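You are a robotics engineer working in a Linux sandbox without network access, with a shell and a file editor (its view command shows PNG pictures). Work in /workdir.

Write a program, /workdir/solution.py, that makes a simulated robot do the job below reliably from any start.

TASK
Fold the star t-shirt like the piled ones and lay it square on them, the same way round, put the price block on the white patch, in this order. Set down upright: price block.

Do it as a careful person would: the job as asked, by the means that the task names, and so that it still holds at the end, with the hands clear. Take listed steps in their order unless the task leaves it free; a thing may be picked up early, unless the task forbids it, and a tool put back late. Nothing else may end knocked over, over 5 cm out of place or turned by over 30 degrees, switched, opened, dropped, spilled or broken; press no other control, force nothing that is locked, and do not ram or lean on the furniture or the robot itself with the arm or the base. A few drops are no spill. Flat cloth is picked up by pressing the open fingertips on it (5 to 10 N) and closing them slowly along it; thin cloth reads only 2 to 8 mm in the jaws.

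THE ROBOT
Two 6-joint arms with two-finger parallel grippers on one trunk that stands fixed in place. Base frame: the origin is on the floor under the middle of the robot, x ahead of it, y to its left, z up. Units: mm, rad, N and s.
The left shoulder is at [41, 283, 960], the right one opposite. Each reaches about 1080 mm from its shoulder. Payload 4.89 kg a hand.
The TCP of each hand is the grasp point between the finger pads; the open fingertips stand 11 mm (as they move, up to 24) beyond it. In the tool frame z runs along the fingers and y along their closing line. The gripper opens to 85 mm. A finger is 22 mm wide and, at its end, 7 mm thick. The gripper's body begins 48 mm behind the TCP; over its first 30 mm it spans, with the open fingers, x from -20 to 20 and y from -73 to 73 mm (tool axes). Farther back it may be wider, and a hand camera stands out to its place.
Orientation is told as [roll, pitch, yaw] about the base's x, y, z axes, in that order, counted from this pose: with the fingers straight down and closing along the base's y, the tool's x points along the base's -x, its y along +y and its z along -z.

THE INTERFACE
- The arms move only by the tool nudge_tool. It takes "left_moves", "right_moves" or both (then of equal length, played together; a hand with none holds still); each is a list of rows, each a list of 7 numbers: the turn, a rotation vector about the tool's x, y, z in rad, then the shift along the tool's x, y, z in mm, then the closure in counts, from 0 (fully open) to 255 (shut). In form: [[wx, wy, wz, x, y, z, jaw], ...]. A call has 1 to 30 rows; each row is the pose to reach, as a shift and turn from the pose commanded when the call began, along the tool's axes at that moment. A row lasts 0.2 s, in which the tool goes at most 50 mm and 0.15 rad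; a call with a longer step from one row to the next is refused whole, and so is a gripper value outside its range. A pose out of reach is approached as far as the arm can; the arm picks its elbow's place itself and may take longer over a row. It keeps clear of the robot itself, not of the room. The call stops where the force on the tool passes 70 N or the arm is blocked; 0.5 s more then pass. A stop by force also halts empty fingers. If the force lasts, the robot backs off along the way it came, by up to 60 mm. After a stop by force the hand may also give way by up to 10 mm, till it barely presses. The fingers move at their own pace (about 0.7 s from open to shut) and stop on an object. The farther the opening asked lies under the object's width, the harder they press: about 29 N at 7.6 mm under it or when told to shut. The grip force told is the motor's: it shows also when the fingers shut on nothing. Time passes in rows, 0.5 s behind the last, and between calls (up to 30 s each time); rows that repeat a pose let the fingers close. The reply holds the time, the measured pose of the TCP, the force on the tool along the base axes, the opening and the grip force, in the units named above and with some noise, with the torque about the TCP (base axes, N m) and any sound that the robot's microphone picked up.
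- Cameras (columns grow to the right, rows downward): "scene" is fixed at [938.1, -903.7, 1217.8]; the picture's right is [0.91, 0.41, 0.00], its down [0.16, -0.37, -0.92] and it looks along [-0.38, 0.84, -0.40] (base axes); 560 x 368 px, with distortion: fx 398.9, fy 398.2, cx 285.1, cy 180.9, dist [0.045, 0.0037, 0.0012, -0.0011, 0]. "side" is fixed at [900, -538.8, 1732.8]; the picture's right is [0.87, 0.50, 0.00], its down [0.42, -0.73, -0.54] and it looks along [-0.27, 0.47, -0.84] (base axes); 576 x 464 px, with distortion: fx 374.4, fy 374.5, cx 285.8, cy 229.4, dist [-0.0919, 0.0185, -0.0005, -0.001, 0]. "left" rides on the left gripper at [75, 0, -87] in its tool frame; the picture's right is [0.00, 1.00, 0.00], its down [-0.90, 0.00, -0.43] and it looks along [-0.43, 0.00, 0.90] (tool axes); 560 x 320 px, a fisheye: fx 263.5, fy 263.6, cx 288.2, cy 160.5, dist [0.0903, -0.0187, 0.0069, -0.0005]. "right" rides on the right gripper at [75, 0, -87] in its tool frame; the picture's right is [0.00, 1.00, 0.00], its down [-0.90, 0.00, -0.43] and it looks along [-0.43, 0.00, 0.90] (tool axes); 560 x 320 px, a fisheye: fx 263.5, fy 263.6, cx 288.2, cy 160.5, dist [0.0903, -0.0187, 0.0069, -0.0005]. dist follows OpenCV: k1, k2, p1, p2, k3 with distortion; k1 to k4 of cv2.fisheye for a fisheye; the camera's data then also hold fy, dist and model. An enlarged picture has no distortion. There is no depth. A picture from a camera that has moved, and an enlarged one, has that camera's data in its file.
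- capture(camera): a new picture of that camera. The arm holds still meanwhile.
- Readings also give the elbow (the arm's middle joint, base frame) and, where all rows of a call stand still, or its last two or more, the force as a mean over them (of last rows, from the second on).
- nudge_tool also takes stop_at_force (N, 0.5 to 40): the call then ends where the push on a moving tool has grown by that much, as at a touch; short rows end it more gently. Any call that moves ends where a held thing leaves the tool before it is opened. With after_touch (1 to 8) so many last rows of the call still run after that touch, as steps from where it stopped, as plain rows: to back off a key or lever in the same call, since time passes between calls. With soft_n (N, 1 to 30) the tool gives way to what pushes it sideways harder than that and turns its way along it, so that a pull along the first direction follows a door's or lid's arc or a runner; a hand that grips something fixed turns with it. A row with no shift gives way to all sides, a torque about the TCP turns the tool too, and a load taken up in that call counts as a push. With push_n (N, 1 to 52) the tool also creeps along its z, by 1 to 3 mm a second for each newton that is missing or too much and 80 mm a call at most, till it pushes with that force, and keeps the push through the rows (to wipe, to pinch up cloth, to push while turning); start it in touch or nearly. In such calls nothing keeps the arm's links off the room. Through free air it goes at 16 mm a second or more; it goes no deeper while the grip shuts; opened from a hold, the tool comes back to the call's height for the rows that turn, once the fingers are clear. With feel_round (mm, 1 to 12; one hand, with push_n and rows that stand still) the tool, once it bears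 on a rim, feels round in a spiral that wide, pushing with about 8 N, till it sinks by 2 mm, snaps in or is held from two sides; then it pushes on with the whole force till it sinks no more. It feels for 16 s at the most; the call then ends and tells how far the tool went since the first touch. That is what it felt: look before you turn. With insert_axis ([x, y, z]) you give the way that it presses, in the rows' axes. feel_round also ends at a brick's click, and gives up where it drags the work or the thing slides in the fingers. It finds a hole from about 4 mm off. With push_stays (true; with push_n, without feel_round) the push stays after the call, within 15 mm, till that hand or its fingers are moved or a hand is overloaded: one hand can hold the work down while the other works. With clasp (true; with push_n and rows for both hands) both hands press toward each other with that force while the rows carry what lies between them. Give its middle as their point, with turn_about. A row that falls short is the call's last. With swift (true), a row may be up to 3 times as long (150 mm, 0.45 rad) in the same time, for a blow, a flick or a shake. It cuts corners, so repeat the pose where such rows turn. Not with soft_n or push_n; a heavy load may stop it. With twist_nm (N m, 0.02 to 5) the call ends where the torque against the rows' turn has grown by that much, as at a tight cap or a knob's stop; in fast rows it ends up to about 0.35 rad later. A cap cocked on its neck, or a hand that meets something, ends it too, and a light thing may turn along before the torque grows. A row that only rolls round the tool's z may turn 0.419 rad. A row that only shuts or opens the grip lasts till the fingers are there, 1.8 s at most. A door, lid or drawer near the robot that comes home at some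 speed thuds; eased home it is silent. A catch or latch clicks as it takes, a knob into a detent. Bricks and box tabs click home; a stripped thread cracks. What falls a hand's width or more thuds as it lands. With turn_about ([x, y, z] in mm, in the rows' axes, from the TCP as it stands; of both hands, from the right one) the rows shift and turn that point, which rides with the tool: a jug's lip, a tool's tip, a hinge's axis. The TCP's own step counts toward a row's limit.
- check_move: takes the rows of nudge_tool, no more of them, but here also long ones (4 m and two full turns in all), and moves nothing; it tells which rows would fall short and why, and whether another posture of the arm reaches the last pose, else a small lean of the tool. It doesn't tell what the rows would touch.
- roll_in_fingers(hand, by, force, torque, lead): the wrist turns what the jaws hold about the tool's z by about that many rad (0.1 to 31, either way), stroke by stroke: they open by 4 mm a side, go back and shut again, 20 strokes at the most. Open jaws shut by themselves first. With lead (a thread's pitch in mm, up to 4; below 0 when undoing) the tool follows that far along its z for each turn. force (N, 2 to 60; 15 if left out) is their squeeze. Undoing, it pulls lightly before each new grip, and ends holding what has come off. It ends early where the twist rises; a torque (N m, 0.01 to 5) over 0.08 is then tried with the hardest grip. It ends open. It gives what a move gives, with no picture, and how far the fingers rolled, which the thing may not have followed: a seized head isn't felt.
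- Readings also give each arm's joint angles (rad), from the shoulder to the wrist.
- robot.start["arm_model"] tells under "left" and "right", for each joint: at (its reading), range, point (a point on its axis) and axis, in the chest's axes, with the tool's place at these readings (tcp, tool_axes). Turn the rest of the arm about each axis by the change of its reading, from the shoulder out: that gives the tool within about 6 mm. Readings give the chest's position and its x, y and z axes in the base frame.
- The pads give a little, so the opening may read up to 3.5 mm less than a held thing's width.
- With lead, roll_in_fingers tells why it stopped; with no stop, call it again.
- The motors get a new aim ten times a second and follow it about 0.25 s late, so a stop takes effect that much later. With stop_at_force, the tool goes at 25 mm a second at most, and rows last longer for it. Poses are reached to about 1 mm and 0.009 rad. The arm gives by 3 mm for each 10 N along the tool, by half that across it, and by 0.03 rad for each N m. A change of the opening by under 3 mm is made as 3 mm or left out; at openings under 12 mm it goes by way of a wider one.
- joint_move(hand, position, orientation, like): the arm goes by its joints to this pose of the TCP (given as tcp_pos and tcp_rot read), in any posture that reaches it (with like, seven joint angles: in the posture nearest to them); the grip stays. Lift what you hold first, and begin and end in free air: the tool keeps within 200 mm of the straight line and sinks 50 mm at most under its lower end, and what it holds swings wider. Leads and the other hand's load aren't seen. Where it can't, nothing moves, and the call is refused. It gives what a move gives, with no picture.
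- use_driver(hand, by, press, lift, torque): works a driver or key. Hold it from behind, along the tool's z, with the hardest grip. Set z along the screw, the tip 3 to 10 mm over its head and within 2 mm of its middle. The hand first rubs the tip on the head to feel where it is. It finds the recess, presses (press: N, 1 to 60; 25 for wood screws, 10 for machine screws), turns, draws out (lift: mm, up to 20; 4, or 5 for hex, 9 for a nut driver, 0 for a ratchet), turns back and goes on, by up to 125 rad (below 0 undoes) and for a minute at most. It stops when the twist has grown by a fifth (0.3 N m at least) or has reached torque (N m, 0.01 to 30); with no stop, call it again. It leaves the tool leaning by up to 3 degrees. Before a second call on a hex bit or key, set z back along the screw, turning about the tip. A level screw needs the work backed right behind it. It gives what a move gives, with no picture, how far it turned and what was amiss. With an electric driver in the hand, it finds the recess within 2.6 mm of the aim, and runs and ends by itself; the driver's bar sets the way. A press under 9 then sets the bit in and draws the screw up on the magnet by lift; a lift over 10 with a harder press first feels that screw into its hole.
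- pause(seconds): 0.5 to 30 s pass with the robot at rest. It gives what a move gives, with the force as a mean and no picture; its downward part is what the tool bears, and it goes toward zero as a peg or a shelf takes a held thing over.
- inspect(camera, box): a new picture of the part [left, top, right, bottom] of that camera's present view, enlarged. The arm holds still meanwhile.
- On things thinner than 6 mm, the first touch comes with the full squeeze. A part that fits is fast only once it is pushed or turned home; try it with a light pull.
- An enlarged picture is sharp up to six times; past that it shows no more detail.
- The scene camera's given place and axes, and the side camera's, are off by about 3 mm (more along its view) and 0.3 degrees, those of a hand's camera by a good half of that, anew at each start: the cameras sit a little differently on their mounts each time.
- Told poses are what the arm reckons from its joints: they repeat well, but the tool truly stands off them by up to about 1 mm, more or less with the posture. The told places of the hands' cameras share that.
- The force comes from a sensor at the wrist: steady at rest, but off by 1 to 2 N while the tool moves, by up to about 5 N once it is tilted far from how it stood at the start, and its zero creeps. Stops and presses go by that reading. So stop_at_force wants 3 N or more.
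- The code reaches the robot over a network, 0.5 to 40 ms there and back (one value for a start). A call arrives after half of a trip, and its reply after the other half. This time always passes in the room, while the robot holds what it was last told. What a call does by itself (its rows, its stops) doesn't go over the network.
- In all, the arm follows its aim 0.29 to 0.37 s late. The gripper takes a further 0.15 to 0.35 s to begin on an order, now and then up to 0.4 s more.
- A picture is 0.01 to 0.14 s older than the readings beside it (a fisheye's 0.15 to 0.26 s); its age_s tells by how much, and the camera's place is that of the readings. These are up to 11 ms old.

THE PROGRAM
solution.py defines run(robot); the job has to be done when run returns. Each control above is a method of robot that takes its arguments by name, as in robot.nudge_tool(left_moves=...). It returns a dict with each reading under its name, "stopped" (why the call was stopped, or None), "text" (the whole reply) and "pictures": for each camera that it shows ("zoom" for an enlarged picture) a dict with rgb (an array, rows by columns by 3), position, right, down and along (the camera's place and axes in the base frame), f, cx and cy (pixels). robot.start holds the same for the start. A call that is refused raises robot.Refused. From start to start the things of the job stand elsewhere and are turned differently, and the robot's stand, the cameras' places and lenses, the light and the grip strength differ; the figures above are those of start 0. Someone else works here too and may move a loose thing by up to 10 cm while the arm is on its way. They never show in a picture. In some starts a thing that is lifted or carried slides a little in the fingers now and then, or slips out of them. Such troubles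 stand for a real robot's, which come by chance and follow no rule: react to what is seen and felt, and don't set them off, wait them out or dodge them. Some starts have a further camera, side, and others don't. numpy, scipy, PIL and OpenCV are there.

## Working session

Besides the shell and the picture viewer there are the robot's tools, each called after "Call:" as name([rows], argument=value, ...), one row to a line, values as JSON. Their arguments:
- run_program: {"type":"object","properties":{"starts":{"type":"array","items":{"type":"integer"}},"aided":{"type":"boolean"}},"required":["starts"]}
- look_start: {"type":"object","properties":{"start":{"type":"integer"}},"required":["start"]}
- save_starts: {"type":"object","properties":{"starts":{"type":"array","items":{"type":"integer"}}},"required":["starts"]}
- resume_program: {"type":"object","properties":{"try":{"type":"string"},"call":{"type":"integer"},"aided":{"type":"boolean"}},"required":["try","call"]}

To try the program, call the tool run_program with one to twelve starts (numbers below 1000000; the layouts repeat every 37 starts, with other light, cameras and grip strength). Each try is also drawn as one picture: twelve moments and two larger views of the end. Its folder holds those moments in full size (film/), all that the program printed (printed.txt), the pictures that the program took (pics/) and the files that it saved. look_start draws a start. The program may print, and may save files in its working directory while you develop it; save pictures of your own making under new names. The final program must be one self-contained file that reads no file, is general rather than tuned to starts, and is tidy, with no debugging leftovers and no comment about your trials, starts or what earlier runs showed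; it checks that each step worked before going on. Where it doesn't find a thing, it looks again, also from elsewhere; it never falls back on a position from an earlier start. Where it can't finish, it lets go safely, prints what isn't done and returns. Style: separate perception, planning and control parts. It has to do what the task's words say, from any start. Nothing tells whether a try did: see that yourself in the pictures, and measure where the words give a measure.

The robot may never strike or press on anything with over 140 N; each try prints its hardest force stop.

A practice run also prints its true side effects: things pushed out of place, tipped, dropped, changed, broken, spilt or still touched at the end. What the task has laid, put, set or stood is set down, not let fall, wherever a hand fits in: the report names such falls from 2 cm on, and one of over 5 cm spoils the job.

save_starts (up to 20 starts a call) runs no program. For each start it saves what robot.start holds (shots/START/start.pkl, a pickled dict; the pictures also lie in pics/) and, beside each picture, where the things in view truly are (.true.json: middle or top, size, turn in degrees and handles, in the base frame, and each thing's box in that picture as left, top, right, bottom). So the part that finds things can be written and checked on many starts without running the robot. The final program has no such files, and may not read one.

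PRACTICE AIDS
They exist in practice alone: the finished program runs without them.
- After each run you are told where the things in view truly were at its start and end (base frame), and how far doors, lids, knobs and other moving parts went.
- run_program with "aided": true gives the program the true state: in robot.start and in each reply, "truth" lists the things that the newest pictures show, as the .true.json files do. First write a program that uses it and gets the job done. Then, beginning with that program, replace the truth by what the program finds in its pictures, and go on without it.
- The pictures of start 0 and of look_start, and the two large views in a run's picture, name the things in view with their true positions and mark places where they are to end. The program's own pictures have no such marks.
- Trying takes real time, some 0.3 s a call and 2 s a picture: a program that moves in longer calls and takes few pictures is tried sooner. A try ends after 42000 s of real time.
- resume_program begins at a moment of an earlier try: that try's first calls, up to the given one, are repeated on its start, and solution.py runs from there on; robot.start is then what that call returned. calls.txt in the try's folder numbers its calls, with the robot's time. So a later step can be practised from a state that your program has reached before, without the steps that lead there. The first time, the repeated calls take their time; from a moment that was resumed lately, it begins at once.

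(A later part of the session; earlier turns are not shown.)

```bash
cd /workdir; cat dev/p4_rig.py dev/d_dev.py dev/h.py dev/h2.py
```

```text
# --------------------------------------------------------------------------
# Control
# --------------------------------------------------------------------------

JAW_WIDTH = 85.0
CAMERA_IN_TOOL = np.array([75.0, 0.0, -87.0])
CAMERA_SLANT = 0.445
PAD_HALF_WIDTH = 11.0


def tip_reach(gap):
    """How far the fingertips stand beyond the TCP at an opening."""
    return 11.0 + 13.0 * (1 - (gap / JAW_WIDTH) ** 1.7)


class Rig:
    """The two arms and the cameras. A waypoint is (place, orientation, opening); None keeps it."""

    def __init__(self, robot):
        self.robot, self.state = robot, robot.start
        chest = np.array(robot.start["chest position"], float)
        self.arm = {h: Kinematics(ARM_MODEL(robot)[h], chest) for h in HANDS}
        self.aim = {h: self.measured(h) for h in HANDS}
        self.opening = {h: self.gap(h) if self.gap(h) > 12 else 0.0 for h in HANDS}

    def measured(self, hand):
        rot = Rotation.from_euler("xyz", self.state[hand + "_tcp_rot"]).as_matrix()
        return np.array(self.state[hand + "_tcp_pos"], float), rot @ FINGERS_DOWN

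    def place(self, hand):
        return self.aim[hand][0].copy()

    def gap(self, hand):
        return self.state[hand + "_finger_gap"]

    def force(self, hand):
        return np.array(self.state[hand + "_wrist_force"], float)

    def holds(self, hand):
        return self.opening[hand] < 12 and self.gap(hand) > 0.8

    def reaches(self, hand, p, rot):
        return self.arm[hand].solve(np.asarray(p, float), rot) is not None

    def _note(self, reply):
        if "left_tcp_pos" in reply:
            self.state = reply
        return reply

    def _rows(self, hand, path):
        origin, axes = self.aim[hand]
        return [[*map(float, rotvec(axes.T @ rot)), *map(float, axes.T @ (p - origin)),
                 int(np.clip(round(255 * (1 - gap / JAW_WIDTH)), 0, 255))] for p, rot, gap in path]

    def play(self, paths, **options):
        """Runs one pose a row for each hand. Returns whether a stop ended it."""
        feeling = "stop_at_force" in options or "push_n" in options
        for first in range(0, len(next(iter(paths.values()))), 30):
            parts = {h: path[first:first + 30] for h, path in paths.items()}
            moves = {h + "_moves": self._rows(h, part) for h, part in parts.items()}
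            stopped = self._note(self.robot.nudge_tool(**moves, **options))["stopped"]
            TRACE(self, parts, options)
            short = False
            for hand, part in parts.items():
                p, rot, self.opening[hand] = part[-1]
                off = dist(self.measured(hand)[0], p) > 12
                self.aim[hand] = self.measured(hand) if stopped or feeling or off else (p, rot)
                short |= off
            if stopped and "stop_at_force" in options:
                return True
            if stopped or (short and not feeling):
                raise Trouble(f"a move ended early: {stopped or 'the pose is out of reach'}")
        return False

    def route(self, goals, speed=240.0, rest=0):
        """Rows through the waypoints of one or both hands, which pass them together."""
        now = {h: (*self.aim[h], self.opening[h]) for h in goals}
        paths = {h: [] for h in goals}
        for k in range(max(map(len, goals.values()))):
            ahead = {}
            for hand, way in goals.items():
                goal = (*way[min(k, len(way) - 1)], None, None)
                ahead[hand] = tuple(old if new is None else new for old, new in zip(now[hand], goal))
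            spins = {h: rotvec(now[h][1].T @ ahead[h][1]) for h in goals}
            count = int(np.ceil(max(max(dist(now[h][0], ahead[h][0]) / (0.2 * speed),
                                        np.linalg.norm(spins[h]) / 0.145, 1) for h in goals)))
            for hand in goals:
                (p, rot, gap), (q, _, new_gap) = now[hand], ahead[hand]
                for s in np.arange(1, count + 1) / count:
                    paths[hand].append((p + s * (np.asarray(q, float) - p), rot @ turn(s * spins[hand]),
                                        gap + s * (new_gap - gap)))
                now[hand] = paths[hand][-1]
        return {h: path + path[-1:] * rest for h, path in paths.items()}

    def move(self, goals, speed=240.0, rest=0, **options):
        return self.play(self.route(goals, speed, rest), **options)

    def capture(self, camera):
        return self._note(self.robot.capture(camera=camera))["pictures"][camera]

    def enlarge(self, camera, view, points, margin=10):
        """An enlarged picture of the part of a camera's view that holds these points."""
        pixels = project(view, points)
        size = np.array(view["rgb"].shape[1::-1])
        low = np.clip(pixels.min(0) - margin, 0, size - 30)
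        high = np.clip(pixels.max(0) + margin, low + 30, size)
        reply = self.robot.inspect(camera=camera, box=[int(x) for x in (*low, *high)])
        return self._note(reply)["pictures"]["zoom"]


import time, pickle, os, traceback
_log=open('log.txt','w',buffering=1); _T0=time.time(); _N=[0]
def print(*a): _log.write(' '.join(str(np.round(x,1).tolist() if isinstance(x,np.ndarray) else round(x,2) if isinstance(x,float) else x) for x in a)+'\n')
def ARM_MODEL(robot):
    if 'arm_model' in robot.start: return robot.start['arm_model']
    return pickle.load(open('/workdir/shots/0/start.pkl','rb'))['arm_model']
def TRACE(rig,parts,opt):
    s=rig.state
    print(f"   t={s['t']} r={time.time()-_T0:.0f} n={len(next(iter(parts.values())))}",*[f"{h[0]}:{np.round(s[h+'_tcp_pos']).astype(int).tolist()} F{s[h+'_wrist_force']} gap {s[h+'_finger_gap']}/{s[h+'_gripper_force']}" for h in parts],(s['stopped'] or '')[:120],s['text'][max(0,s['text'].find('short')-150):][:400] if 'short' in s.get('text','') else '')
def SAVE(tag,**kw):
    os.makedirs('d',exist_ok=True); _N[0]+=1
    def pack(x):
        if isinstance(x,dict): return {k:(cv2.imencode('.png',v)[1].tobytes() if k=='rgb' else pack(v)) for k,v in x.items()}
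        if isinstance(x,(list,tuple)): return [pack(v) for v in x]
        if isinstance(x,Frame): return {'origin':x.origin,'angle':x.angle}
        return x
    pickle.dump(pack(kw),open(f'd/{_N[0]:02d}_{tag}.pkl','wb'))
def TEE(rig,cams=('scene','side','left','right')):
    for c in cams:
        rig.capture(c)
        for t in rig.state.get('truth') or []:
            if 'star' in t['name']:
                print('   truth',np.array(t['own_corners']).astype(int).tolist(),t['neck'],t['lies_open']); return t
def START():
    return int(os.getcwd().split('start')[-1].split('_')[0])
def TRUE0():
    import json,glob
    th={}
    for f in glob.glob(f'/workdir/shots/{START()%37}/pics/*.true.json'):
        for t in json.load(open(f))['things']: th[t['name']]=t
    return th
def TRUEALL():
    import json,glob
    return [t for f in glob.glob(f'/workdir/shots/{START()%37}/pics/*.true.json') for t in json.load(open(f))['things']]


Z=740.0
SIDE={'left':1,'right':-1}
def lean(rig,h,tip,R0,gap=None,least=0.0):
    """waypoint with the fingertips at tip; leans outward as far as the reach needs"""
    tip=np.array(tip,float); d=heading(rig.arm[h].outward(tip)); g=rig.opening[h] if gap is None else gap
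    for t in np.arange(least,1.45,0.05):
        R=turn(np.cross(d,UP)*t)@R0; p=tip-R[:,2]*tip_reach(g)
        if rig.reaches(h,p+6*d,R): return (p,R,gap)
    raise Trouble(f'unreachable {h} {tip.round()}')
def can(rig,h,tip,R0):
    try: lean(rig,h,tip,R0,0); return True
    except Trouble: return False
def tip(rig,h): return rig.place(h)+rig.aim[h][1][:,2]*tip_reach(rig.opening[h])
def look_pose(rig,h,target,rng,elev=1.45,direction=None):
    d=rig.arm[h].outward(target) if direction is None else direction
    for e in np.arange(elev,0.3,-0.08) if elev>0.3 else [elev]:
        R=tool_frame(d,np.pi/2-e-CAMERA_SLANT)
        cam=target-rng*(heading(d)*np.cos(e)-UP*np.sin(e))
        p=cam-R@CAMERA_IN_TOOL
        if rig.reaches(h,p,R): return (p,R,JAW_WIDTH)
    raise Trouble('no view')
def view_pose(rig,h,pts,d):
    pts=np.array(pts); c=pts.mean(0)
    for e in np.arange(1.5,0.5,-0.08):
        for rng in np.arange(300,700,20):
            cam=c-rng*(heading(d)*np.cos(e)-UP*np.sin(e)); r=pts-cam
            a=np.arctan2(r@heading(d),-r[:,2])
            if np.ptp(a)<0.68: break
        R=tool_frame(d,a.max()-0.10-CAMERA_SLANT); p=cam-R@CAMERA_IN_TOOL
        if rig.reaches(h,p+8*UP,R): return (p,R,JAW_WIDTH)
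    raise Trouble('no view')
def top_view(rig,h,T,ur,vr,tag,others={},z=Z):
    pts=[T.point(a,b,z) for a in ur for b in vr]
    rig.move({h:[view_pose(rig,h,pts,T.angle)],**others},rest=1)
    pic=rig.capture(h); t=[x for x in rig.state['truth'] if 'star' in x['name']]
    zm=rig.enlarge(h,pic,pts,25)
    t=t[0] if t else TEE(rig)
    print(tag,np.round(T.local(np.array(t['own_corners']+[t['neck']]))).astype(int).tolist(),np.array(t['own_corners'])[:,2]-Z,t['lies_open'],'top',t['top_z']-Z)
    SAVE(tag,pics=[pic,zm],truth=t,T=T); return t
def snap(rig,tag,pts):
    v=rig.capture('scene'); SAVE(tag,pics=[v,rig.enlarge('scene',v,pts)])
def grip_frame(rig,h,q,out,T,near=None):
    """level closing line along out, tilted about it as the reach needs"""
    near=rig.arm[h].outward(q) if near is None else near
    d=near+wrap(bearing(out)+np.pi/2-near,np.pi)
    for t in np.arange(0,0.95,0.05):
        R=tool_frame(d,t)
        if all(rig.reaches(h,at_height(q,Z+z)-R[:,2]*22+6*heading(d),R) for z in(0,60)): return R,d,t
    raise Trouble('no pinch frame')
def hang_spot(rig,T):
    p=T.point(110,300)
    while rig.arm['right'].radius(p)>950: p=p+10*unit(T.point(0,-150)-p)
    return p
VIEW={'left':(-0.5,0.45),'right':(0.5,-0.45)}
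def regrasp(rig,hold,spot,length):
    free=OTHER[hold]; top=rig.place(hold); low=at_height(spot,top[2]-length)
    d=rig.arm[free].outward(spot); pics=[]; ts=[]
    for a in VIEW[free]:
        rig.move({free:[look_pose(rig,free,low+UP*40,300,0.0,d+a)]})
        pics.append(rig.capture(free)); ts.append(TEE(rig,(free,'scene','side')))
    t=ts[-1]; oc=np.array(t['own_corners']); i=int(oc[:,2].argmin()); g=oc[i]+14*UP; print('target',i,dist(top,oc[i]))
    R=tool_frame(d,1.3); SAVE('hang',pics=pics,truth=ts,top=top,free=free,target=i)
    rig.move({free:[(g-R[:,2]*120,R,70),(g-R[:,2]*4,R),(g-R[:,2]*5,R,0)]},rest=4)
    if not rig.holds(free): raise Trouble('missed')
    return i
def line(rig,T,u,v,z,w,least=0.0):
    return {h:lean(rig,h,T.point(u,v+s*w/2,z),tool_frame(T.angle,0),least=least) for h,s in SIDE.items()}
def way(*ls): return {h:[l[h] for l in ls] for h in HANDS}
def umax(rig,T,v,w,z,u=420):
    while not all(can(rig,h,T.point(u,v+s*w/2,z),tool_frame(T.angle,0)) for h,s in SIDE.items()): u-=10
    return u
def run(robot):
    try: work(Rig(robot))
    except Exception: print(traceback.format_exc()[-700:])
def setup(rig):
    th=TRUE0(); pa=th['white patch']; return th,Frame(pa['top'],0)
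def release(rig,hs,gap=30,up=90,shift={}):
    rig.move({h:[(rig.place(h)+UP*0.5,None,gap),(rig.place(h),),(rig.place(h)+UP*0.5,),(rig.place(h)+shift.get(h,0),),
                 lean(rig,h,tip(rig,h)+UP*up+shift.get(h,0)-heading(rig.arm[h].outward(rig.place(h)))*20,tool_frame(bearing(np.cross(rig.aim[h][1][:,1],UP)),0),gap)] for h in hs})
def park(rig,T,h):
    return [lean(rig,h,T.point(-60,-20 if h=='right' else 640,Z+230),tool_frame(T.angle,0),85)]
def edge_u(rig,T,V):
    import json
    return json.load(open('/workdir/dev/edges.json'))[str(START()%37)]
def ridge(rig,spots,z=Z+2,push=7):
    """spots: hand -> (point, span, R); the fingers close on the point from both sides"""
    def tcp(s,gap,lift=0):
        q,g,R=s
        return at_height(q,z+lift)-R[:,2]*tip_reach(gap)+UP*PAD_HALF_WIDTH*abs(R[2,0])*0.8
    rig.move({h:[(tcp(s,s[1],70),s[2],s[1])] for h,s in spots.items()})
    rig.move({h:[(tcp(s,s[1],12),),(tcp(s,s[1],0),)] for h,s in spots.items()})
    fr=[1,1,0.8,0.6,0.42,0,0,0,0]
    rig.play({h:[(rig.place(h)+tcp(s,s[1]*f)-tcp(s,s[1]),s[2],s[1]*f) for f in fr] for h,s in spots.items()},push_n=push)
    for h in spots:
        if not rig.holds(h): raise Trouble('empty '+h)
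def pair(rig,F,u,v,z,w,R0,least=0.0):
    return {h:lean(rig,h,F.point(u,v+s*w/2,z),R0[h],least=least) for h,s in SIDE.items()}
def far(rig,F,v,w,z,R0,u):
    while not all(can(rig,h,F.point(u,v+s*w/2,z),R0[h]) for h,s in SIDE.items()): u-=10
    return u
def shirt_view(rig,h,T,ur,vr,tag,others={},z=Z):
    pts=[T.point(a,b,z) for a in ur for b in vr]
    rig.move({h:[view_pose(rig,h,pts,T.angle)],**others},rest=1)
    pic=rig.capture(h); t=[x for x in rig.state['truth'] if 'star' in x['name']]
    zm=rig.enlarge(h,pic,pts,25)
    t=t[0] if t else TEE(rig)
    print(tag,np.round(T.local(np.array(t['own_corners']+[t['neck']]))).astype(int).tolist(),np.array(t['own_corners'])[:,2]-Z,t['lies_open'],'top',t['top_z']-Z)
    SAVE(tag,pics=[pic,zm],truth=t,T=T)
    v=TopView(zm,T,(ur[0]-25,ur[1]+25),(vr[0]-15,vr[1]+25),z+5)
    return Silhouette(v,blueness(v.rgb)>0.15),t
def regrasp(rig,hold,spot,length):
    free=OTHER[hold]; top=rig.place(hold); low=at_height(spot,top[2]-length)
    d=rig.arm[free].outward(spot)
    for attempt in range(3):
        pics=[]; ts=[]
        for a in VIEW[free]:
            rig.move({free:[look_pose(rig,free,low+UP*40,300,0.0,d+a)]})
            pics.append(rig.capture(free)); ts.append(TEE(rig,(free,'scene','side')))
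        i=int(np.array(ts[-1]['own_corners'])[:,2].argmin())
        while dist(ts[-1]['own_corners'][i],ts[-2]['own_corners'][i])>10 and len(ts)<6:
            rig.robot.pause(seconds=0.6); pics.append(rig.capture(free)); ts.append(TEE(rig,(free,'scene','side')))
        g=np.array(ts[-1]['own_corners'][i])+14*UP; print('target',i,dist(top,g))
        R=tool_frame(d,1.3); SAVE('hang',pics=pics,truth=ts,top=top,free=free,target=i)
        rig.move({free:[(g-R[:,2]*120,R,70),(g-R[:,2]*4,R),(g-R[:,2]*5,R,0)]},rest=4)
        if rig.holds(free): return i
        rig.move({free:[(g-R[:,2]*6,R,70),(g-R[:,2]*120,)]})
    raise Trouble('missed')
def to_diag(rig,th,T):
    tub=th['white tub']; c=np.array(tub['centre']); a=T.angle+wrap(np.radians(tub['yaw']+90)-T.angle,np.pi); U=Frame(c,a)
    heap=U.local(th['blue star t-shirt']['centre'])
    g=U.point(0,-133,Z+72); U2=Frame(T.point(max(130,min(200,T.local(c)[0])),785),T.angle); g2=U2.point(0,-133,Z+72)
    tl=grip_frame(rig,'left',g,U.v,T)[2]+0.1; R=tool_frame(a,tl); R2=tool_frame(T.angle,tl)
    spot=hang_spot(rig,T); D=tool_frame(T.angle,0)
    rig.move({'left':[(g+UP*110,R,30),(g,R),(g-UP,R,0)],'right':[lean(rig,'right',[480,-250,1080],D,85,0.9)]},rest=3)
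    rig.move({'left':[(g+UP*2,),(g2+UP*2,R2),(g2,),(g2-UP,None,30),(g2,),(g2+UP*110,)]},speed=200)
    p=U2.point(*heap); R=grip_frame(rig,'left',p,T.v,T)[0]
    rig.move({'left':[(at_height(p,Z+165),R,52),(at_height(p,Z+58),),(at_height(p,Z+57),None,0)]},rest=4)
    def rad(h,p): return tool_frame(rig.arm[h].outward(p),0)
    rig.move({'left':[lean(rig,'left',at_height(p,Z+340),rad('left',p),least=0.5),lean(rig,'left',at_height(spot,Z+455),rad('left',spot),least=0.9)]})
    regrasp(rig,'left',spot,280)
    L=dist(rig.place('left'),rig.place('right'))*0.8; u,v=T.local(spot)
    rig.move(way(line(rig,T,u,v,Z+420,L,0.9)))
    rig.move({'left':[(rig.place('left')+UP,None,85)]},rest=2)
    rig.move({'left':[(rig.place('left')-heading(rig.arm['left'].outward(spot))*220+T.v*40,)],'right':[lean(rig,'right',at_height(spot,Z+580),rad('right',spot),least=1.2)]})
    regrasp(rig,'right',spot,440)
    return u
```

```bash
cd /workdir; cat dev/a8.py
```

```text
def back_off(rig,gap=22,back=35,up=100):
    p={h:rig.aim[h] for h in HANDS}
    rig.move({h:[(q+UP*0.5,None,gap),(q,),(q+UP*0.5,),(q-R[:,2]*back,),lean(rig,h,q-R[:,2]*(back-24)+UP*up,R,gap)] for h,(q,R) in p.items()},speed=150)
def shirt_view(rig,h,T,ur,vr,tag,others={},z=Z):
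    pts=[T.point(a,b,z) for a in ur for b in vr]
    try: rig.move({h:[view_pose(rig,h,pts,T.angle)],**others},rest=1)
    except Trouble as e: print('VIEW SHORT',e)
    pic=rig.capture(h); t=[x for x in rig.state['truth'] if 'star' in x['name']]
    zm=rig.enlarge(h,pic,pts,25)
    t=t[0] if t else TEE(rig)
    print(tag,np.round(T.local(np.array(t['own_corners']+[t['neck']]))).astype(int).tolist(),np.array(t['own_corners'])[:,2]-Z,t['lies_open'],'top',t['top_z']-Z)
    SAVE(tag,pics=[pic,zm],truth=t,T=T)
    v=TopView(zm,T,(ur[0]-25,ur[1]+25),(vr[0]-15,vr[1]+25),z+5)
    return Silhouette(v,blueness(v.rgb)>0.15),t
def pile_frame(T):
    pile=max((x for x in TRUEALL() if x['name'].startswith('folded')),key=lambda x:x['centre'][2])
    return Frame(pile['centre'],T.angle+wrap(np.radians(pile['yaw']+90)-T.angle,np.pi))
def finish(rig,T,P,top):
    sil,t=shirt_view(rig,'right',P,(-140,140),(-120,120),'piled',z=top+10,others={'left':park(rig,T,'left')}); print('piled',P.local(np.array(t['corners'])),[(x['centre'],x['yaw']) for x in rig.state['truth'] if 'folded' in x['name']],P.origin)
    snap(rig,'end',[P.point(a,b,Z+c) for a in(-130,130) for b in(-110,110) for c in(0,80)])
def tilts(rig,T,qs,out,far_hand):
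    near=OTHER[far_hand]; tl=grip_frame(rig,far_hand,qs[far_hand],out,T,near=T.angle)[2]
    extra=0.35 if dist(*qs.values())<220 else 0
    return {far_hand:tl,near:max(tl+extra if extra else 0,grip_frame(rig,near,qs[near],out,T,near=T.angle)[2])}


def hang_spot(rig,T):
    p=T.point(110,300)
    while p[0]<720: p=p+10*T.u
    while rig.arm['right'].radius(p)>950: p=p+10*unit(T.point(0,-150)-p)
    return p
def clear(rig,w):
    paths=rig.route(w); n=len(next(iter(paths.values()))); ks=np.linspace(n-1,0,min(n,30)).round().astype(int)[::-1]
    txt=rig.robot.check_move(**{h+'_moves':rig._rows(h,[x[k] for k in ks]) for h,x in paths.items()})['text']
    if 'short' in txt: print('  check',txt[:200])
    return 'short' not in txt
HANG=[0]
def regrasp(rig,hold,spot,length):
    free=OTHER[hold]; top=tip(rig,hold); low=at_height(spot,top[2]-length)
    d=rig.arm[free].outward(spot); s=SIDE[free]
    for attempt in range(3):
        pics=[]; ts=[]
        for a in (-0.55*s,0.45*s,0):
            rig.move({free:[look_pose(rig,free,low,300,0.0,d+a)]},rest=2)
            pics.append(rig.capture(free)); ts.append(TEE(rig,(free,'scene','side')))
            if len(pics)>1: low=at_height(spot,lowest_tip(pics,top,Z+25)[2])
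        g=lowest_tip(pics,top,Z+25); oc=np.array(ts[-1]['own_corners']); i=int(np.linalg.norm(oc-g,axis=1).argmin())
        print('TARGET',i,int(oc[:,2].argmin()),g-oc[i],dist(top,g)); HANG[0]=dist(top,g); g=g+15*UP
        R=tool_frame(d,1.3); SAVE('hang',pics=pics,truth=ts,top=top,free=free,target=i)
        rig.move({free:[(g-R[:,2]*110-UP*45,R,80),(g+R[:,2]*2-UP*28,R),(g+R[:,2]*2,R),(g-R[:,2]*3,R,0)]},rest=4)
        if rig.holds(free): return i
        rig.move({free:[(g-R[:,2]*6,R,70),(g-R[:,2]*120,)]})
    raise Trouble('missed')
def duo(rig,steps_,spreads=((0,0),(0.3,0.2),(0.55,0.35),(0.8,0.5))):
    for sp in spreads:
        steps=steps_(sp[2]) if len(sp)>2 else steps_
        try: w={h:[lean(rig,h,s[h][0],turn([-sp[0] if h=='left' else sp[1],0,0])@s[h][1]) for s in steps] for h in HANDS}
        except Trouble as e: print('duo',sp,e); continue
        if clear(rig,w): print('duo',sp,[round(float(np.arccos(-w[h][-1][1][2,2])),2) for h in HANDS]); return w
    raise Trouble('no clear way')
def least_tilt(rig,h,q,d,start=0.0):
    s=1 if np.cos(rig.arm[h].outward(q)-d)>0 else -1
    for t in start+s*np.arange(0,1.0,0.05):
        R=tool_frame(d,t)
        if all(rig.reaches(h,q+UP*z-R[:,2]*22+6*heading(rig.arm[h].outward(q)),R) for z in(0,60)): return t
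    return None
def pinch(rig,spots,push=7):
    """spots: hand -> (middle, d, span, drop, apart, tilt); the finger to the right of d runs lower by drop"""
    def pose(h,gap,lift=0):
        q,d,g,drop,*_=spots[h]
        R=turn(heading(d)*drop/(max(gap,14)+7))@tool_frame(d,tilt[h])
        return q+UP*lift-R[:,2]*tip_reach(gap)+UP*PAD_HALF_WIDTH*abs(R[2,0])*0.8,R,gap
    for more in (0,0.25,0.5):
        tilt={h:least_tilt(rig,h,s[0],s[1],s[5]+more*s[4]) for h,s in spots.items()}
        if None in tilt.values(): raise Trouble('no pinch frame')
        if clear(rig,{h:[pose(h,s[2],70),pose(h,s[2],0)] for h,s in spots.items()}): break
    print('pinch tilt',tilt)
    rig.move({h:[pose(h,s[2],70)] for h,s in spots.items()})
    rig.move({h:[pose(h,s[2],13),pose(h,s[2],0)] for h,s in spots.items()})
    fr=[1,1,0.8,0.6,0.42,0,0,0,0]
    rig.play({h:[(rig.place(h)+pose(h,s[2]*f)[0]-pose(h,s[2])[0],*pose(h,s[2]*f)[1:]) for f in fr] for h,s in spots.items()},push_n=push)
    return tilt
def plan_half(rig,T,S,E,pts):
    q=S.point(-66,-145,Z+2); print('shoulder',T.local(q),E)
    d=T.angle+wrap(S.angle+np.pi-T.angle)
    tl=pinch(rig,{'right':(q,d,30,0,1,0)})['right']
    W=dist(tip(rig,'left'),tip(rig,'right'))-4; print('W',W); V=395
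    D={'left':tool_frame(T.angle,0),'right':tool_frame(T.angle+np.pi/2,0)}
    um=far(rig,T,V,380,Z+380,D,E+380); print('um',um)
    F=Frame((tip(rig,'left')+tip(rig,'right'))/2,bearing(tip(rig,'left')-tip(rig,'right'))-np.pi/2)
    rig.move(way(pair(rig,F,0,0,Z+150,W,{'left':D['left'],'right':tool_frame(d,tl)},0.2),pair(rig,T,um-60,V,Z+400,W,D,0.5),pair(rig,T,um,V,Z+400,368,D,0.6)),rest=3); W=368
    rig.move(way(pair(rig,T,um,V,Z+370,W,D,0.6),pair(rig,T,E+100,V,Z+70,W,D,0.4),pair(rig,T,E+20,V,Z+22,W,D,0.2)),speed=200)
    release(rig,HANDS,45)
    sil,t=shirt_view(rig,'left',T,(-60,340),(130,610),'C',others={'right':park(rig,T,'right')})
    S=find_star(sil.view,T.angle-np.pi/2)
    print('star',T.local(S.origin),np.degrees(S.angle-T.angle),S.local(np.array(t['own_corners']+[t['neck']])))
    r=sil.rim_in(S); hem=r[(abs(r[:,1])<95)&(r[:,0]<-300),0].mean(); mid=-219
    b=r[abs(r[:,0]-mid)<10,1]; lo,hi=max(b.min(),-160),min(b.max(),162); print('hem',hem,'mid edges',lo,hi)
    lo+=16
    while T.local(S.point(mid,lo))[0]<E+16: lo+=3
    qs={'left':S.point(mid,hi-18,Z+3),'right':S.point(mid-3,lo,Z+3)}; d=S.angle+np.pi/2; off=(hi-18+lo)/2
    tilt=pinch(rig,{h:(qs[h],d,32,0,h=='right',0) for h in HANDS})
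    W=dist(*qs.values())+6; m=(qs['left']+qs['right'])/2
    def held(F,a,z,s=1): return {h:(F.point(a,k*W/2,Z+z),tool_frame(F.angle+np.pi/2,tilt[h]*(1-s))) for h,k in SIDE.items()}
    F=Frame(m,S.angle); G=Frame(T.point(E+178+off,440),T.angle-np.pi/2)
    rig.move(way({h:lean(rig,h,*x) for h,x in held(F,0,60,0).items()}),speed=200)
    w=duo(rig,[held(F,60,250,0.5),held(G,260,255),held(G,245,215),held(G,85,60),held(G,0,20)])
    rig.move({h:x[:2] for h,x in w.items()},speed=200,rest=4)
    rig.move({h:x[2:] for h,x in w.items()},speed=170)
    back_off(rig); B=-95
    for attempt in range(2):
        sil,t=shirt_view(rig,'left',T,(-60,330),(150,520),'half',others={'right':park(rig,T,'right')},z=Z+3)
        S=find_star(sil.view,T.angle-np.pi/2); r=sil.rim_in(S)
        e=r[(r[:,0]<-185)&(abs(r[:,1])<110)]; sl,ic=np.polyfit(e[:,1],e[:,0],1); fold=ic+sl*B
        end=r[(r[:,0]>-100)&(abs(r[:,1]+112)<11),0].max()
        print('half',np.degrees(S.angle-T.angle),'fold',ic,sl,'end',end,'truth',S.local(np.array(t['own_corners']+[t['neck']])))
        A={'left':fold+20,'right':VAR['a']}; qs={h:S.point(A[h],B,Z+5) for h in HANDS}; dd={'left':0,'right':VAR['obl']}
        rig.move({'left':[lean(rig,'left',at_height(qs['left']+T.v*60,Z+170),tool_frame(S.angle,0.3),34)]})
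        tilt=pinch(rig,{'left':(qs['left'],S.angle,34,0,1,0.3),'right':(qs['right'],S.angle+dd['right'],VAR['span'],2.5+attempt,-1,0)})
        at={h:rig.aim[h] for h in HANDS}
        try: rig.move({'right':[(at['right'][0]+UP*25-S.u*8,),(at['right'][0]+UP*70-S.u*30,)],'left':[(at['left'][0]+UP*15,),(at['left'][0]+UP*30,)]},speed=120,rest=2)
        except Trouble as e: print(e)
        pic=rig.capture('right'); print('PINCH gaps',rig.gap('left'),rig.gap('right'),S.local(np.array(TEE(rig)['own_corners']))); SAVE('peel',pics=[pic],S=S)
        if rig.gap('right')>3.6 and rig.holds('left') or attempt: break
        rig.move({h:[(at[h][0]+UP*20,),(at[h][0]+UP*4,)] for h in HANDS},speed=120); back_off(rig,40)
    P=pile_frame(T); top=788; W=dist(*qs.values())+5; un=ic/2+(A['left']-ic)-3
    te=least_tilt(rig,'left',P.point(un,-78,top),P.angle,0.3); te=0.7 if te is None else min(te,0.7); print('te',te)
    def at(F,u,v,z,s=1,te=0): return {h:(F.point(u+W*(h=='right'),v,z),tool_frame(F.angle+dd[h]*(1-s*VAR['untwist']),tilt[h]*(1-s)+s*te*(h=='left'))) for h in HANDS}
    H=top+365; F0=Frame(qs['left'],S.angle); rows=[at(F0,0,0,Z+90,0),at(F0,0,70,Z+220,0),at(F0,0,110,H-30,0)]
    rig.move(duo(rig,rows),speed=200); m0=F0.point(W/2,110); m1=P.point(un+W/2,-65)
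    def steps(te): return [at(Frame(m0+s*(m1-m0),S.angle+s*wrap(P.angle-S.angle)),-W/2,0,H,s,te) for s in np.arange(1,7)/6]+[at(P,un,v,top+z,1,te) for v,z in((-65,335),(104,168),*VAR['stroke'],(-78,24))]
    w=duo(rig,steps,((0,0.3,te),(0.2,0.3,0.3),(0.35,0.3,0.15),(0.55,0.4,0),(0.8,0.5,0)))
    rig.move({k:x[:6] for k,x in w.items()},speed=200,rest=6); TEE(rig,('scene',))
    pts=[P.point(a,b,Z+c) for a in(-130,130) for b in(-130,130) for c in(0,430)]; snap(rig,'over',pts)
    pts=[P.point(a,b,Z+c) for a in(-130,130) for b in(-130,130) for c in(0,260)]
    rig.move({k:x[6:8] for k,x in w.items()},speed=150,rest=1); snap(rig,'rev',pts)
    rig.move({k:x[8:] for k,x in w.items()},speed=150); snap(rig,'laid',pts)
    back_off(rig,26)
    finish(rig,T,P,top)
def survey(rig,T,th):
    rig.move({'right':[([510,-200,1310],tool_frame(0,0.2),85)],'left':[([510,400,1310],tool_frame(0,0.2),85)]},rest=2)
    pics=[rig.capture('right'),rig.capture('left')]; SAVE('survey',pics=pics,truth=rig.state['truth'])
    U=Frame(th['white tub']['centre'],T.angle)
    pts={'right':[T.point(a,b,Z+30) for a in(-70,310) for b in(-280,140)],'left':[U.point(a,b,Z+40) for a in(-190,190) for b in(-190,190)]}
    rig.move({h:[view_pose(rig,h,pts[h],T.angle)] for h in HANDS},rest=2)
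    for h in HANDS:
        pic=rig.capture(h); t=rig.state['truth']; SAVE('near_'+h,pics=[pic,rig.enlarge(h,pic,pts[h])],truth=t)
def tidy(rig,T,th):
    tub=th['white tub']; c=np.array(tub['centre']); a=T.angle+wrap(np.radians(tub['yaw']+90)-T.angle,np.pi); U=Frame(c,a)
    g=U.point(0,-133,Z+72); U2=Frame(T.point(max(130,min(200,T.local(c)[0])),785),T.angle); g2=U2.point(0,-133,Z+72)
    tl=grip_frame(rig,'left',g,U.v,T)[2]+0.1; R=tool_frame(a,tl); R2=tool_frame(T.angle,tl)
    b=th['price block']; c=np.array(b['centre'])
    pts={'right':[c+[a,b,0] for a in(-90,90) for b in(-90,90)],'left':[U2.point(a,b,Z+40) for a in(-190,190) for b in(-190,190)]}
    rig.move({h:[view_pose(rig,h,pts[h],T.angle)] for h in HANDS},rest=2)
    for h in HANDS:
        pic=rig.capture(h); t=rig.state['truth']; SAVE('again_'+h,pics=[pic,rig.enlarge(h,pic,pts[h])],truth=t)
    rig.move({'left':[(g2+UP*110,R2,30),(g2,),(g2-UP,None,0)]},rest=3)
    rig.move({'left':[(g2+UP*2,),(g+UP*2,R),(g,),(g-UP,None,30),(g,),(g+UP*110,)]},speed=200)
    d=T.angle+np.pi/2+wrap(np.radians(b['yaw'])-T.angle-np.pi/2,np.pi); R=tool_frame(d,0); g=at_height(c,Z+27)
    rig.move({'right':[(g+UP*90,R,50),(g,),(g,None,0)]},rest=4)
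    R2=tool_frame(T.angle+np.pi/2,0); z=Z+27+17
    rig.move({'right':[(g+UP*17,),(T.point(0,T.local(c)[1],z),R2),(T.point(0,0,z),)]},speed=150,rest=1); SAVE('carry',pics=[rig.capture('right')])
    rig.move({'right':[(T.point(0,0,z-20),)]},speed=25,stop_at_force=4)
    p=rig.place('right'); rig.move({'right':[(p,None,50),(p+UP*0.5,),(p,),(p+UP*90,)]})
    pts=[T.point(a,b,Z+20) for a in(-70,70) for b in(-70,70)]
    rig.move({'right':[view_pose(rig,'right',pts,T.angle)]},rest=2); pic=rig.capture('right'); SAVE('placed',pics=[pic,rig.enlarge('right',pic,pts)],truth=rig.state['truth'])
def work(rig):
    th,T=setup(rig); global VAR,EDGE
    k=START()//37
    VAR=dict(obl=(0.48,0.48,0.75)[k%3],a=(-26,-26,-28)[k%3],span=(41,41,46)[k%3],untwist=(0,0.7,0.7)[k%3],stroke=(((60,110),(-20,55)),((76,150),(-50,40)))[k//3%2]); print(VAR)
    E=EDGE=edge_u(rig,T,320)
    survey(rig,T,th)
    u=to_diag(rig,th,T); W=440
    pts=[T.point(a,b,Z+c) for a in(-60,300) for b in(130,660) for c in(0,380)]
    for ue,phi in sorted(((a,b) for a in range(E+310,150,-10) for b in np.arange(0,0.4,0.05)),key=lambda x:-x[0]+100*x[1]):
        F=Frame(T.point(ue,375),T.angle-phi); D={h:tool_frame(F.angle,0) for h in HANDS}
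        if all(rig.arm[h].radius(F.point(0,s*W/2))<1065 and can(rig,h,F.point(0,s*W/2,Z+25),D[h]) for h,s in SIDE.items()): break
    for attempt in range(3):
        W=min(450,HANG[0]+20)
        rig.move(way(line(rig,T,u,355,Z+390,W-50,0.8),pair(rig,F,-335,0,Z+355,W-30,D,0.4)),rest=1)
        rig.move(way(pair(rig,F,-325,0,Z+290,W,D,0.3),pair(rig,F,-85,0,Z+70,W,D,0.2),pair(rig,F,0,0,Z+25,W,D,0.2)),speed=200)
        release(rig,['right'],45)
        sil,t=shirt_view(rig,'right',T,(-70,270),(140,580),'diag')
        S,q=sil.fit(outline(-ARMPIT,SHOULDER)); print('fit',q,sil.fit(outline(-SHOULDER,ARMPIT))[1],T.local(S.origin),np.degrees(S.angle-T.angle),S.local(np.array(t['own_corners']+[t['neck']])))
        if q>0.8: break
        spot=hang_spot(rig,T); rad=tool_frame(rig.arm['left'].outward(spot),0)
        rig.move({'right':park(rig,T,'right')})
        rig.move({'left':[lean(rig,'left',tip(rig,'left')+UP*250-T.u*40,rad,least=0.6),lean(rig,'left',at_height(spot,Z+580),rad,least=1.2)]})
        regrasp(rig,'left',spot,440)
    plan_half(rig,T,S,E,pts)
    tidy(rig,T,th)
```

```bash
cd /workdir; cat dev/p6_things.py; cat tmp/things.py; cat dev/fake.py dev/lib.py dev/grid.py
```

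```text
PATCH_SIZE, PILE_SIZE, BLOCK_SIZE, TUB_SIZE = (45, 80), (229, 189), (52, 26), (217, 267)
BOARD_HEIGHT, BLOCK_HEIGHT, TUB_HEIGHT = 8.0, 30.0, 80.0


def triangulate(pics, points):
    """Where the rays from the pictures' cameras through these points meet, and by how much they miss it."""
    across = [np.eye(3) - np.outer(d := unit(p - pic["position"]), d) for pic, p in zip(pics, points)]
    point = np.linalg.solve(sum(across), sum(m @ pic["position"] for m, pic in zip(across, pics)))
    return point, max(np.linalg.norm(m @ (point - pic["position"])) for m, pic in zip(across, pics))


def sight_star(pic):
    """A point on the ray to the largest print that blue cloth surrounds, or None."""
    blue = blueness(pic["rgb"]) > BLUE
    star = largest(ndimage.binary_fill_holes(blue) & ~blue)
    return pic["position"] + rays(pic, ndimage.center_of_mass(star)[::-1])[0] if star.sum() > 50 else None


def against_ring(depth):
    inside, ring = depth > 0, (depth <= 0) & (depth > -9)
    return inside / inside.sum() - ring / ring.sum()


def along_outline(depth):
    line = np.exp(-(depth / 2.5)**2)
    return line / line.sum()


def best_rectangle(view, size, layers, rounding=0.0):
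    """The frame and the score of the rectangle that fits a top view best.

    A layer is an image with a function that weighs its cells by their depth in the rectangle."""
    span = np.arange(-(n := int((np.hypot(*size) / 2 + 10) / view.step)), n + 1) * view.step

    def scores(angle):
        cells = (span[:, None] + 1j * span) * np.exp(-1j * angle)
        a, b = np.abs(cells.real) - size[0] / 2 + rounding, np.abs(cells.imag) - size[1] / 2 + rounding
        depth = rounding - np.hypot(np.maximum(a, 0), np.maximum(b, 0)) - np.minimum(np.maximum(a, b), 0)
        return sum(cv2.filter2D(image.astype(np.float32), -1, weigh(depth)) for image, weigh in layers) * view.seen

    angle = 0.0
    for turns in np.linspace(-np.pi / 2, np.pi / 2, 40), np.linspace(-0.06, 0.06, 9):
        angle = max(angle + turns, key=lambda a: scores(a).max())
    best = (score := scores(angle)).argmax()
    return Frame(view.frame.point(view.u.flat[best], view.v.flat[best]), view.frame.angle + angle), score.max()


def find_patch(view):
    """The white patch's frame, or None."""
    white = np.log(view.rgb.min(-1) + 20.0) - np.abs(blueness(view.rgb))
    frame, score = best_rectangle(view, PATCH_SIZE, [(white, against_ring)])
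    return frame if score > 0.6 else None


def find_pile(view):
    """The frame of the piled shirts, or None."""
    frame, score = best_rectangle(view, PILE_SIZE, [(blueness(view.rgb) > DEEP_BLUE, against_ring)], 12)
    return frame if score > 0.5 else None


def find_tub(view):
    """The frame of the tub's rim, a thin white line, or None."""
    white = np.log(view.rgb.min(-1) + 20.0)
    thin = np.minimum(white - ndimage.grey_opening(white, int(11 / view.step) | 1), 0.2)
    frame, score = best_rectangle(view, TUB_SIZE, [(thin, along_outline)], 18)
    return frame if score > 0.06 else None


def find_block(view):
    """The frame of the price block's top, which is redder than the table and has sharp edges, or None."""
    light = np.log(cv2.GaussianBlur(view.rgb.astype(np.float32), (0, 0), 1.0 / view.step) + 10)
    warmth = light[..., 0] - light[..., 2]
    table = np.median(warmth[view.seen & (warmth > 0.1)]) if (view.seen & (warmth > 0.1)).any() else 0.0
    slope = np.linalg.norm(np.gradient(light, view.step, axis=(0, 1)), axis=0).max(-1)
    layers = [(np.clip((warmth - table) / 0.12, 0, 1), against_ring), (np.minimum(slope / 0.03, 1), along_outline)]
    frame, score = best_rectangle(view, BLOCK_SIZE, layers, 2)
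    return frame if score > 1.15 else None


def find_edge(view, table):
    """The frame whose v axis is the table's edge, with u pointing onto the table, in a view of the colour table."""
    light = np.log(view.rgb + 10.0)
    apart = light - np.log(table + 10.0)
    foreign = np.minimum(np.abs(apart[..., 1] - apart[..., 2]) + np.abs(apart[..., 0] - 2 * apart[..., 1] + apart[..., 2]), 0.25)
    step = ndimage.gaussian_filter1d(-foreign, 4 / view.step, axis=0, order=1) * view.seen
    v = view.v[0] - view.v[0].mean()

    def scores(slope):
        return view.sample(step, view.u + slope * v + 1j * view.v).mean(1)

    slope = max(np.arange(-0.2, 0.2, 0.005), key=lambda s: scores(s).max())
    return Frame(view.frame.point(view.u[scores(slope).argmax(), 0], view.v[0].mean()), view.frame.angle - np.arctan(slope)), scores(slope).max()
import sys,time,re; sys.path.insert(0,'/workdir/dev')
from lib import *
exec(open('/workdir/dev/p3_top.py').read())
exec(re.sub(r'return frame if score > [\d.]+ else None','return frame,score',open('/workdir/dev/p6_things.py').read()))
def err(F,t,key='centre',off=0): return np.r_[(F.origin[:2]-t[key][:2]),wrap(np.degrees(F.angle)-t['yaw']-off,180)].round().astype(int).tolist()
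for f in G('017_*','survey'):
    s=int(name(f).split('/')[1].split()[0]); d=LD(f); th=truth(s); nr=LD(G(f'017_start{s}','near_right')[0]); nl=LD(G(f'017_start{s}','near_left')[0])
    for t in nr['truth']+nl['truth']:
        if not t['name'].startswith('folded') or t['centre'][2]>770: th[t['name']]=t
    t0=time.time(); star,miss=triangulate(d['pics'],[sight_star(p) for p in d['pics']]); F=Frame(star,0)
    ps=[find_patch(TopView(p,F,(-220,220),(-220,220),star[2]-42,2.0)) for p in d['pics']]
    pa,m2=triangulate(d['pics'],[at_height(p[0].origin,star[2]-42) for p in ps]); t1=time.time()-t0
    T=Frame(th['white patch']['top'],0); z=nr['pics'][1]
    P=find_patch(TopView(z,T,(-70,70),(-80,80),748,1.0)); Q=find_pile(TopView(z,T,(20,330),(-140,140),788,2.0)); B=find_block(TopView(z,T,(-40,300),(-320,130),770))
    U=find_tub(TopView(nl['pics'][1],T,(-70,420),(330,900),820,2.0)); U2=find_tub(TopView(d['pics'][1],T,(-70,420),(330,900),820,2.0))
    print(s,'star z',star[2].round(),round(miss),'patch z',pa[2].round(),round(m2),'d',(star[2]-pa[2]).round(),[round(float(p[1]),2) for p in ps],'| patch',err(P[0],th['white patch'],'top',90),round(P[1],2),'pile',err(Q[0],th['folded blue t-shirt'],off=90),round(Q[1],2),'block',err(B[0],th['price block']),round(B[1],2),'tub',err(U[0],th['white tub'],off=90),round(U[1],3),err(U2[0],th['white tub'],off=90),round(U2[1],3),round(t1,1),round(time.time()-t0,1))
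    o=[]
    for tag in('again_right','placed'):
        for g in G(f'017_start{s}',tag):
            a=LD(g); b=[t for t in a['truth'] if t['name']=='price block']
            B=find_block(TopView(a['pics'][1],Frame(b[0]['centre'] if b else T.origin,0),(-110,110),(-110,110),b[0]['centre'][2]+15 if b else 778)); o+=[tag,b and err(B[0],b[0]),round(B[1],2)]
    for g in G(f'017_start{s}','again_left'):
        a=LD(g); b=[t for t in a['truth'] if t['name']=='white tub'][0]; U=find_tub(TopView(a['pics'][1],Frame(b['centre'],0),(-220,220),(-220,220),820,2.0)); o+=['tub',err(U[0],b,off=90),round(U[1],3)]
    o+=['none:',round(find_block(TopView(d['pics'][1],T,(-40,300),(100,400),770))[1],2),round(find_block(TopView(z,T,(-40,300),(-130,130),770))[1],2),round(find_tub(TopView(d['pics'][0],T,(-70,420),(-300,400),820,2.0))[1],3),round(find_patch(TopView(d['pics'][0],T,(50,420),(-300,400),748,2.0))[1],2)]
    print('    ',*o)
"""kinematic stub: runs solution.py without cloth, to catch code errors and unreachable rows"""
import sys,os,pickle,numpy as np,json,glob
from scipy.spatial.transform import Rotation
FD=np.diag([-1.,1,-1])
class Refused(Exception): pass
exec(open('/workdir/dev/p1_geom.py').read()); exec(open('/workdir/dev/clear.py').read())
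RAD=np.array([16,21,19,3,57,49,25,44,88.])
def clearance(kin,pose):
    S=[]
    for h in kin:
        q=kin[h].solve(*pose[h])
        if q is None: return 999
        S.append(arm_spheres(*kin[h].forward(q)))
    r=RAD[S[0][1]]; return (np.linalg.norm(S[0][0][:,None]-S[1][0][None],axis=2)-r[:,None]-r[None]).min()
class Fake:
    Refused=Refused
    def __init__(s,i,ns):
        s.start=pickle.load(open(f'/workdir/shots/{i%37}/start.pkl','rb')); s.st={k:v for k,v in s.start.items() if k not in('pictures','arm_model')}
        s.ns=ns; s.st['stopped']=None
        s.kin={h:ns['Kinematics'](s.start['arm_model'][h],np.array(s.start['chest position'])) for h in('left','right')}
        s.pose={h:(np.array(s.st[h+'_tcp_pos'],float),Rotation.from_euler('xyz',s.st[h+'_tcp_rot']).as_matrix()@FD) for h in s.kin}
        s.bad=[]; s.hook=None
    def low(s,moves):
        n=max(len(m) for m in moves.values() if m); out=[]
        for k in range(n):
            out.append(clearance(s.kin,{h:(p+R@np.array(moves[h][k][3:6]),R@Rotation.from_rotvec(moves[h][k][:3]).as_matrix()) if moves[h] else (p,R) for h,(p,R) in s.pose.items()}))
        return min(out)
    def check_move(s,left_moves=None,right_moves=None):
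        c=s.low({'left':left_moves,'right':right_moves}); return {'text':'every row is in reach' if c>10 else f'short {c:.0f}'}
    def nudge_tool(s,left_moves=None,right_moves=None,swift=False,**o):
        c=s.low({'left':left_moves,'right':right_moves})
        if c<15: s.bad.append((round(s.st['t'],1),'near',round(c)))
        for h,m in(('left',left_moves),('right',right_moves)):
            if m is None: continue
            assert 1<=len(m)<=30
            p0,R0=s.pose[h]; pp,Rp=p0,R0
            if 'stop_at_force' in o: m=m[:max(1,len(m)//2)]
            for r in m:
                p=p0+R0@np.array(r[3:6]); R=R0@Rotation.from_rotvec(r[:3]).as_matrix()
                rv=Rotation.from_matrix(Rp.T@R).as_rotvec(); a=np.linalg.norm(rv); k=3 if swift else 1
                roll=np.linalg.norm(rv[:2])<1e-3 and np.linalg.norm(p-pp)<1e-3
                assert np.linalg.norm(p-pp)<=50*k+1e-6 and a<=(0.419 if roll else 0.15*k)+1e-6,(h,np.linalg.norm(p-pp),a)
                if s.kin[h].solve(p,R) is None: s.bad.append((round(s.st['t'],1),h,p.round().tolist()))
                pp,Rp=p,R
            s.pose[h]=(p,R); s.st[h+'_tcp_pos']=p.tolist(); s.st[h+'_tcp_rot']=Rotation.from_matrix(R@FD).as_euler('xyz').tolist()
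            s.st[h+'_finger_gap']=max(2.5,85*(1-r[6]/255)); n=len(m)
        s.st['t']=round(s.st['t']+0.2*n+0.5,1); return dict(s.st)
    def pic(s,camera):
        p=dict(s.start['pictures'].get(camera) or s.start['pictures']['scene'])
        if camera in s.pose:
            q,R=s.pose[camera]; p.update(position=q+R@[75,0,-87],right=R@[0,1,0],down=R@[-.9,0,-.43],along=R@[-.43,0,.9])
        return p
    def capture(s,camera):
        if s.hook: s.st['truth']=s.hook(s)
        return dict(s.st,pictures={camera:s.pic(camera)})
    def inspect(s,camera,box): return dict(s.st,pictures={'zoom':s.pic(camera)})
    def pause(s,seconds): s.st['t']+=seconds; return dict(s.st)
def hook(s):
    th,T=s.ns['setup'](None); E=s.ns['EDGE']; s.n=getattr(s,'n',0)
    held=[h for h in s.pose if s.st[h+'_finger_gap']<5]
    hi=[h for h in held if s.pose[h][0][2]>1150]
    neck=T.point(E+400,325,741); cs=[T.point(a,325+b,750).tolist() for a in(E-26,E+200) for b in(-95,95)]
    if len(hi)==1:
        p=s.pose[hi[0]][0]; L=p[2]-740-180 if p[2]<1250 else 450
        oc=[p-[0,30,L-50],p-[0,-30,L-60],p-[10,10,L-20],p-[0,0,L]]
    elif held==['right']: p=s.pose['right'][0]; oc=[p,p,at_h(p+[269,340,0]),at_h(p)]
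    else: oc=[T.point(E,325+159,741),T.point(E,325-159,741),T.point(E+295,547,741),T.point(E+295,103,741)]
    return [dict(name='star',own_corners=[list(x) for x in oc],neck=list(neck),lies_open=1,top_z=750.,corners=cs)]
def at_h(p): return np.array([p[0],p[1],741])
if __name__=='__main__':
    for i in map(int,sys.argv[1:]):
        d=f'/workdir/tmp/fake/x_start{i}'; os.makedirs(d,exist_ok=True); os.chdir(d)
        ns={}; exec(compile(open('/workdir/solution.py').read(),'solution.py','exec'),ns)
        ns['SAVE']=lambda *a,**k:None
        exec(open('/workdir/dev/fake_sil.py').read(),ns)
        r=Fake(i,ns); r.hook=hook; ns['run'](r)
        log=open('log.txt').read()
        print(i,'t',r.st['t'],'bad',len(r.bad),r.bad[:3],log[log.index('File')-20:][-400:] if 'File' in log else '')
import pickle,glob,os,sys,json
import numpy as np,cv2
sys.path.insert(0,'/workdir/dev')
for f in('p1_geom.py','p2_cam.py'): exec(open('/workdir/dev/'+f).read())
from sheet import sheet
def unpack(x):
    if isinstance(x,dict):
        if set(x)=={'origin','angle'}: return Frame(x['origin'],x['angle'])
        return {k:(cv2.imdecode(np.frombuffer(v,np.uint8),1) if k=='rgb' else unpack(v)) for k,v in x.items()}
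    if isinstance(x,list): return [unpack(v) for v in x]
    return x
def LD(f): return unpack(pickle.load(open(f,'rb')))
def G(run,tag): return sorted(glob.glob(f'/workdir/runs/{run}/d/*_{tag}.pkl'),key=lambda f:(f.split('/')[3][:3],int(f.split('start')[1].split('/')[0].split('_')[0]),f))
def name(f): return f.split('/')[3].replace('_start','/')+' '+os.path.basename(f)[:-4]
def bgr(p,txt=None):
    im=np.ascontiguousarray((p['rgb'] if isinstance(p,dict) else p)[:,:,::-1])
    if txt: cv2.putText(im,txt,(3,int(im.shape[1]/22)),0,im.shape[1]/700,(0,255,255),max(1,im.shape[1]//400))
    return im
def rectify(pic,T,ur,vr,z,res=1.5):
    U,V=np.meshgrid(np.arange(ur[1],ur[0],-res),np.arange(vr[1],vr[0],-res),indexing='ij')
    q=project(pic,T.origin+U[...,None]*T.u+V[...,None]*T.v+UP*z).astype(np.float32)
    return cv2.remap(pic['rgb'],q[...,0],q[...,1],cv2.INTER_LINEAR)
def show(ims,cols,w): sheet(ims,'/workdir/tmp/s.jpg',cols,w,w)
def truth(i):
    th={}
    for f in glob.glob(f'/workdir/shots/{i%37}/pics/*.true.json'):
        for t in json.load(open(f))['things']: th[t['name']]=t
    return th
import sys; sys.path.insert(0,'/workdir/dev')
from lib import *
run=sys.argv[1]; starts=sys.argv[2].split(','); tags=sys.argv[3].split(','); w=int(sys.argv[4]) if len(sys.argv)>4 else 300
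R={'strip':((-90,250),(120,620),745),'C':((-90,380),(90,640),743),'diag':((-90,330),(90,640),743),'half':((-90,260),(90,580),748),'packet':((-70,220),(290,640),752),'piled':((-150,150),(-170,170),800)}
ims=[]
if starts==['all']: starts=sorted((d.split('start')[1] for d in glob.glob(f'/workdir/runs/{run}_*')),key=lambda s:int(s.split('_')[0]))
for s in starts:
    for tag in tags:
        fs=G(f'{run}_start{s}',tag)
        if not fs: ims.append(np.zeros((w*2//3,w,3),np.uint8)); continue
        d=LD(fs[-1]); nm=f'{s} {tag}'
        im=rectify(d['pics'][1],d['T'],*R[tag][:2],R[tag][2],(R[tag][1][1]-R[tag][1][0])/w) if tag in R and 'T' in d else d['pics'][-1]['rgb']
        k=min(w/im.shape[1],0.88*w/im.shape[0]); ims.append(bgr(cv2.resize(im,None,fx=k,fy=k,interpolation=cv2.INTER_AREA),nm))
show(ims,int(sys.argv[5]) if len(sys.argv)>5 else len(tags),w)
```

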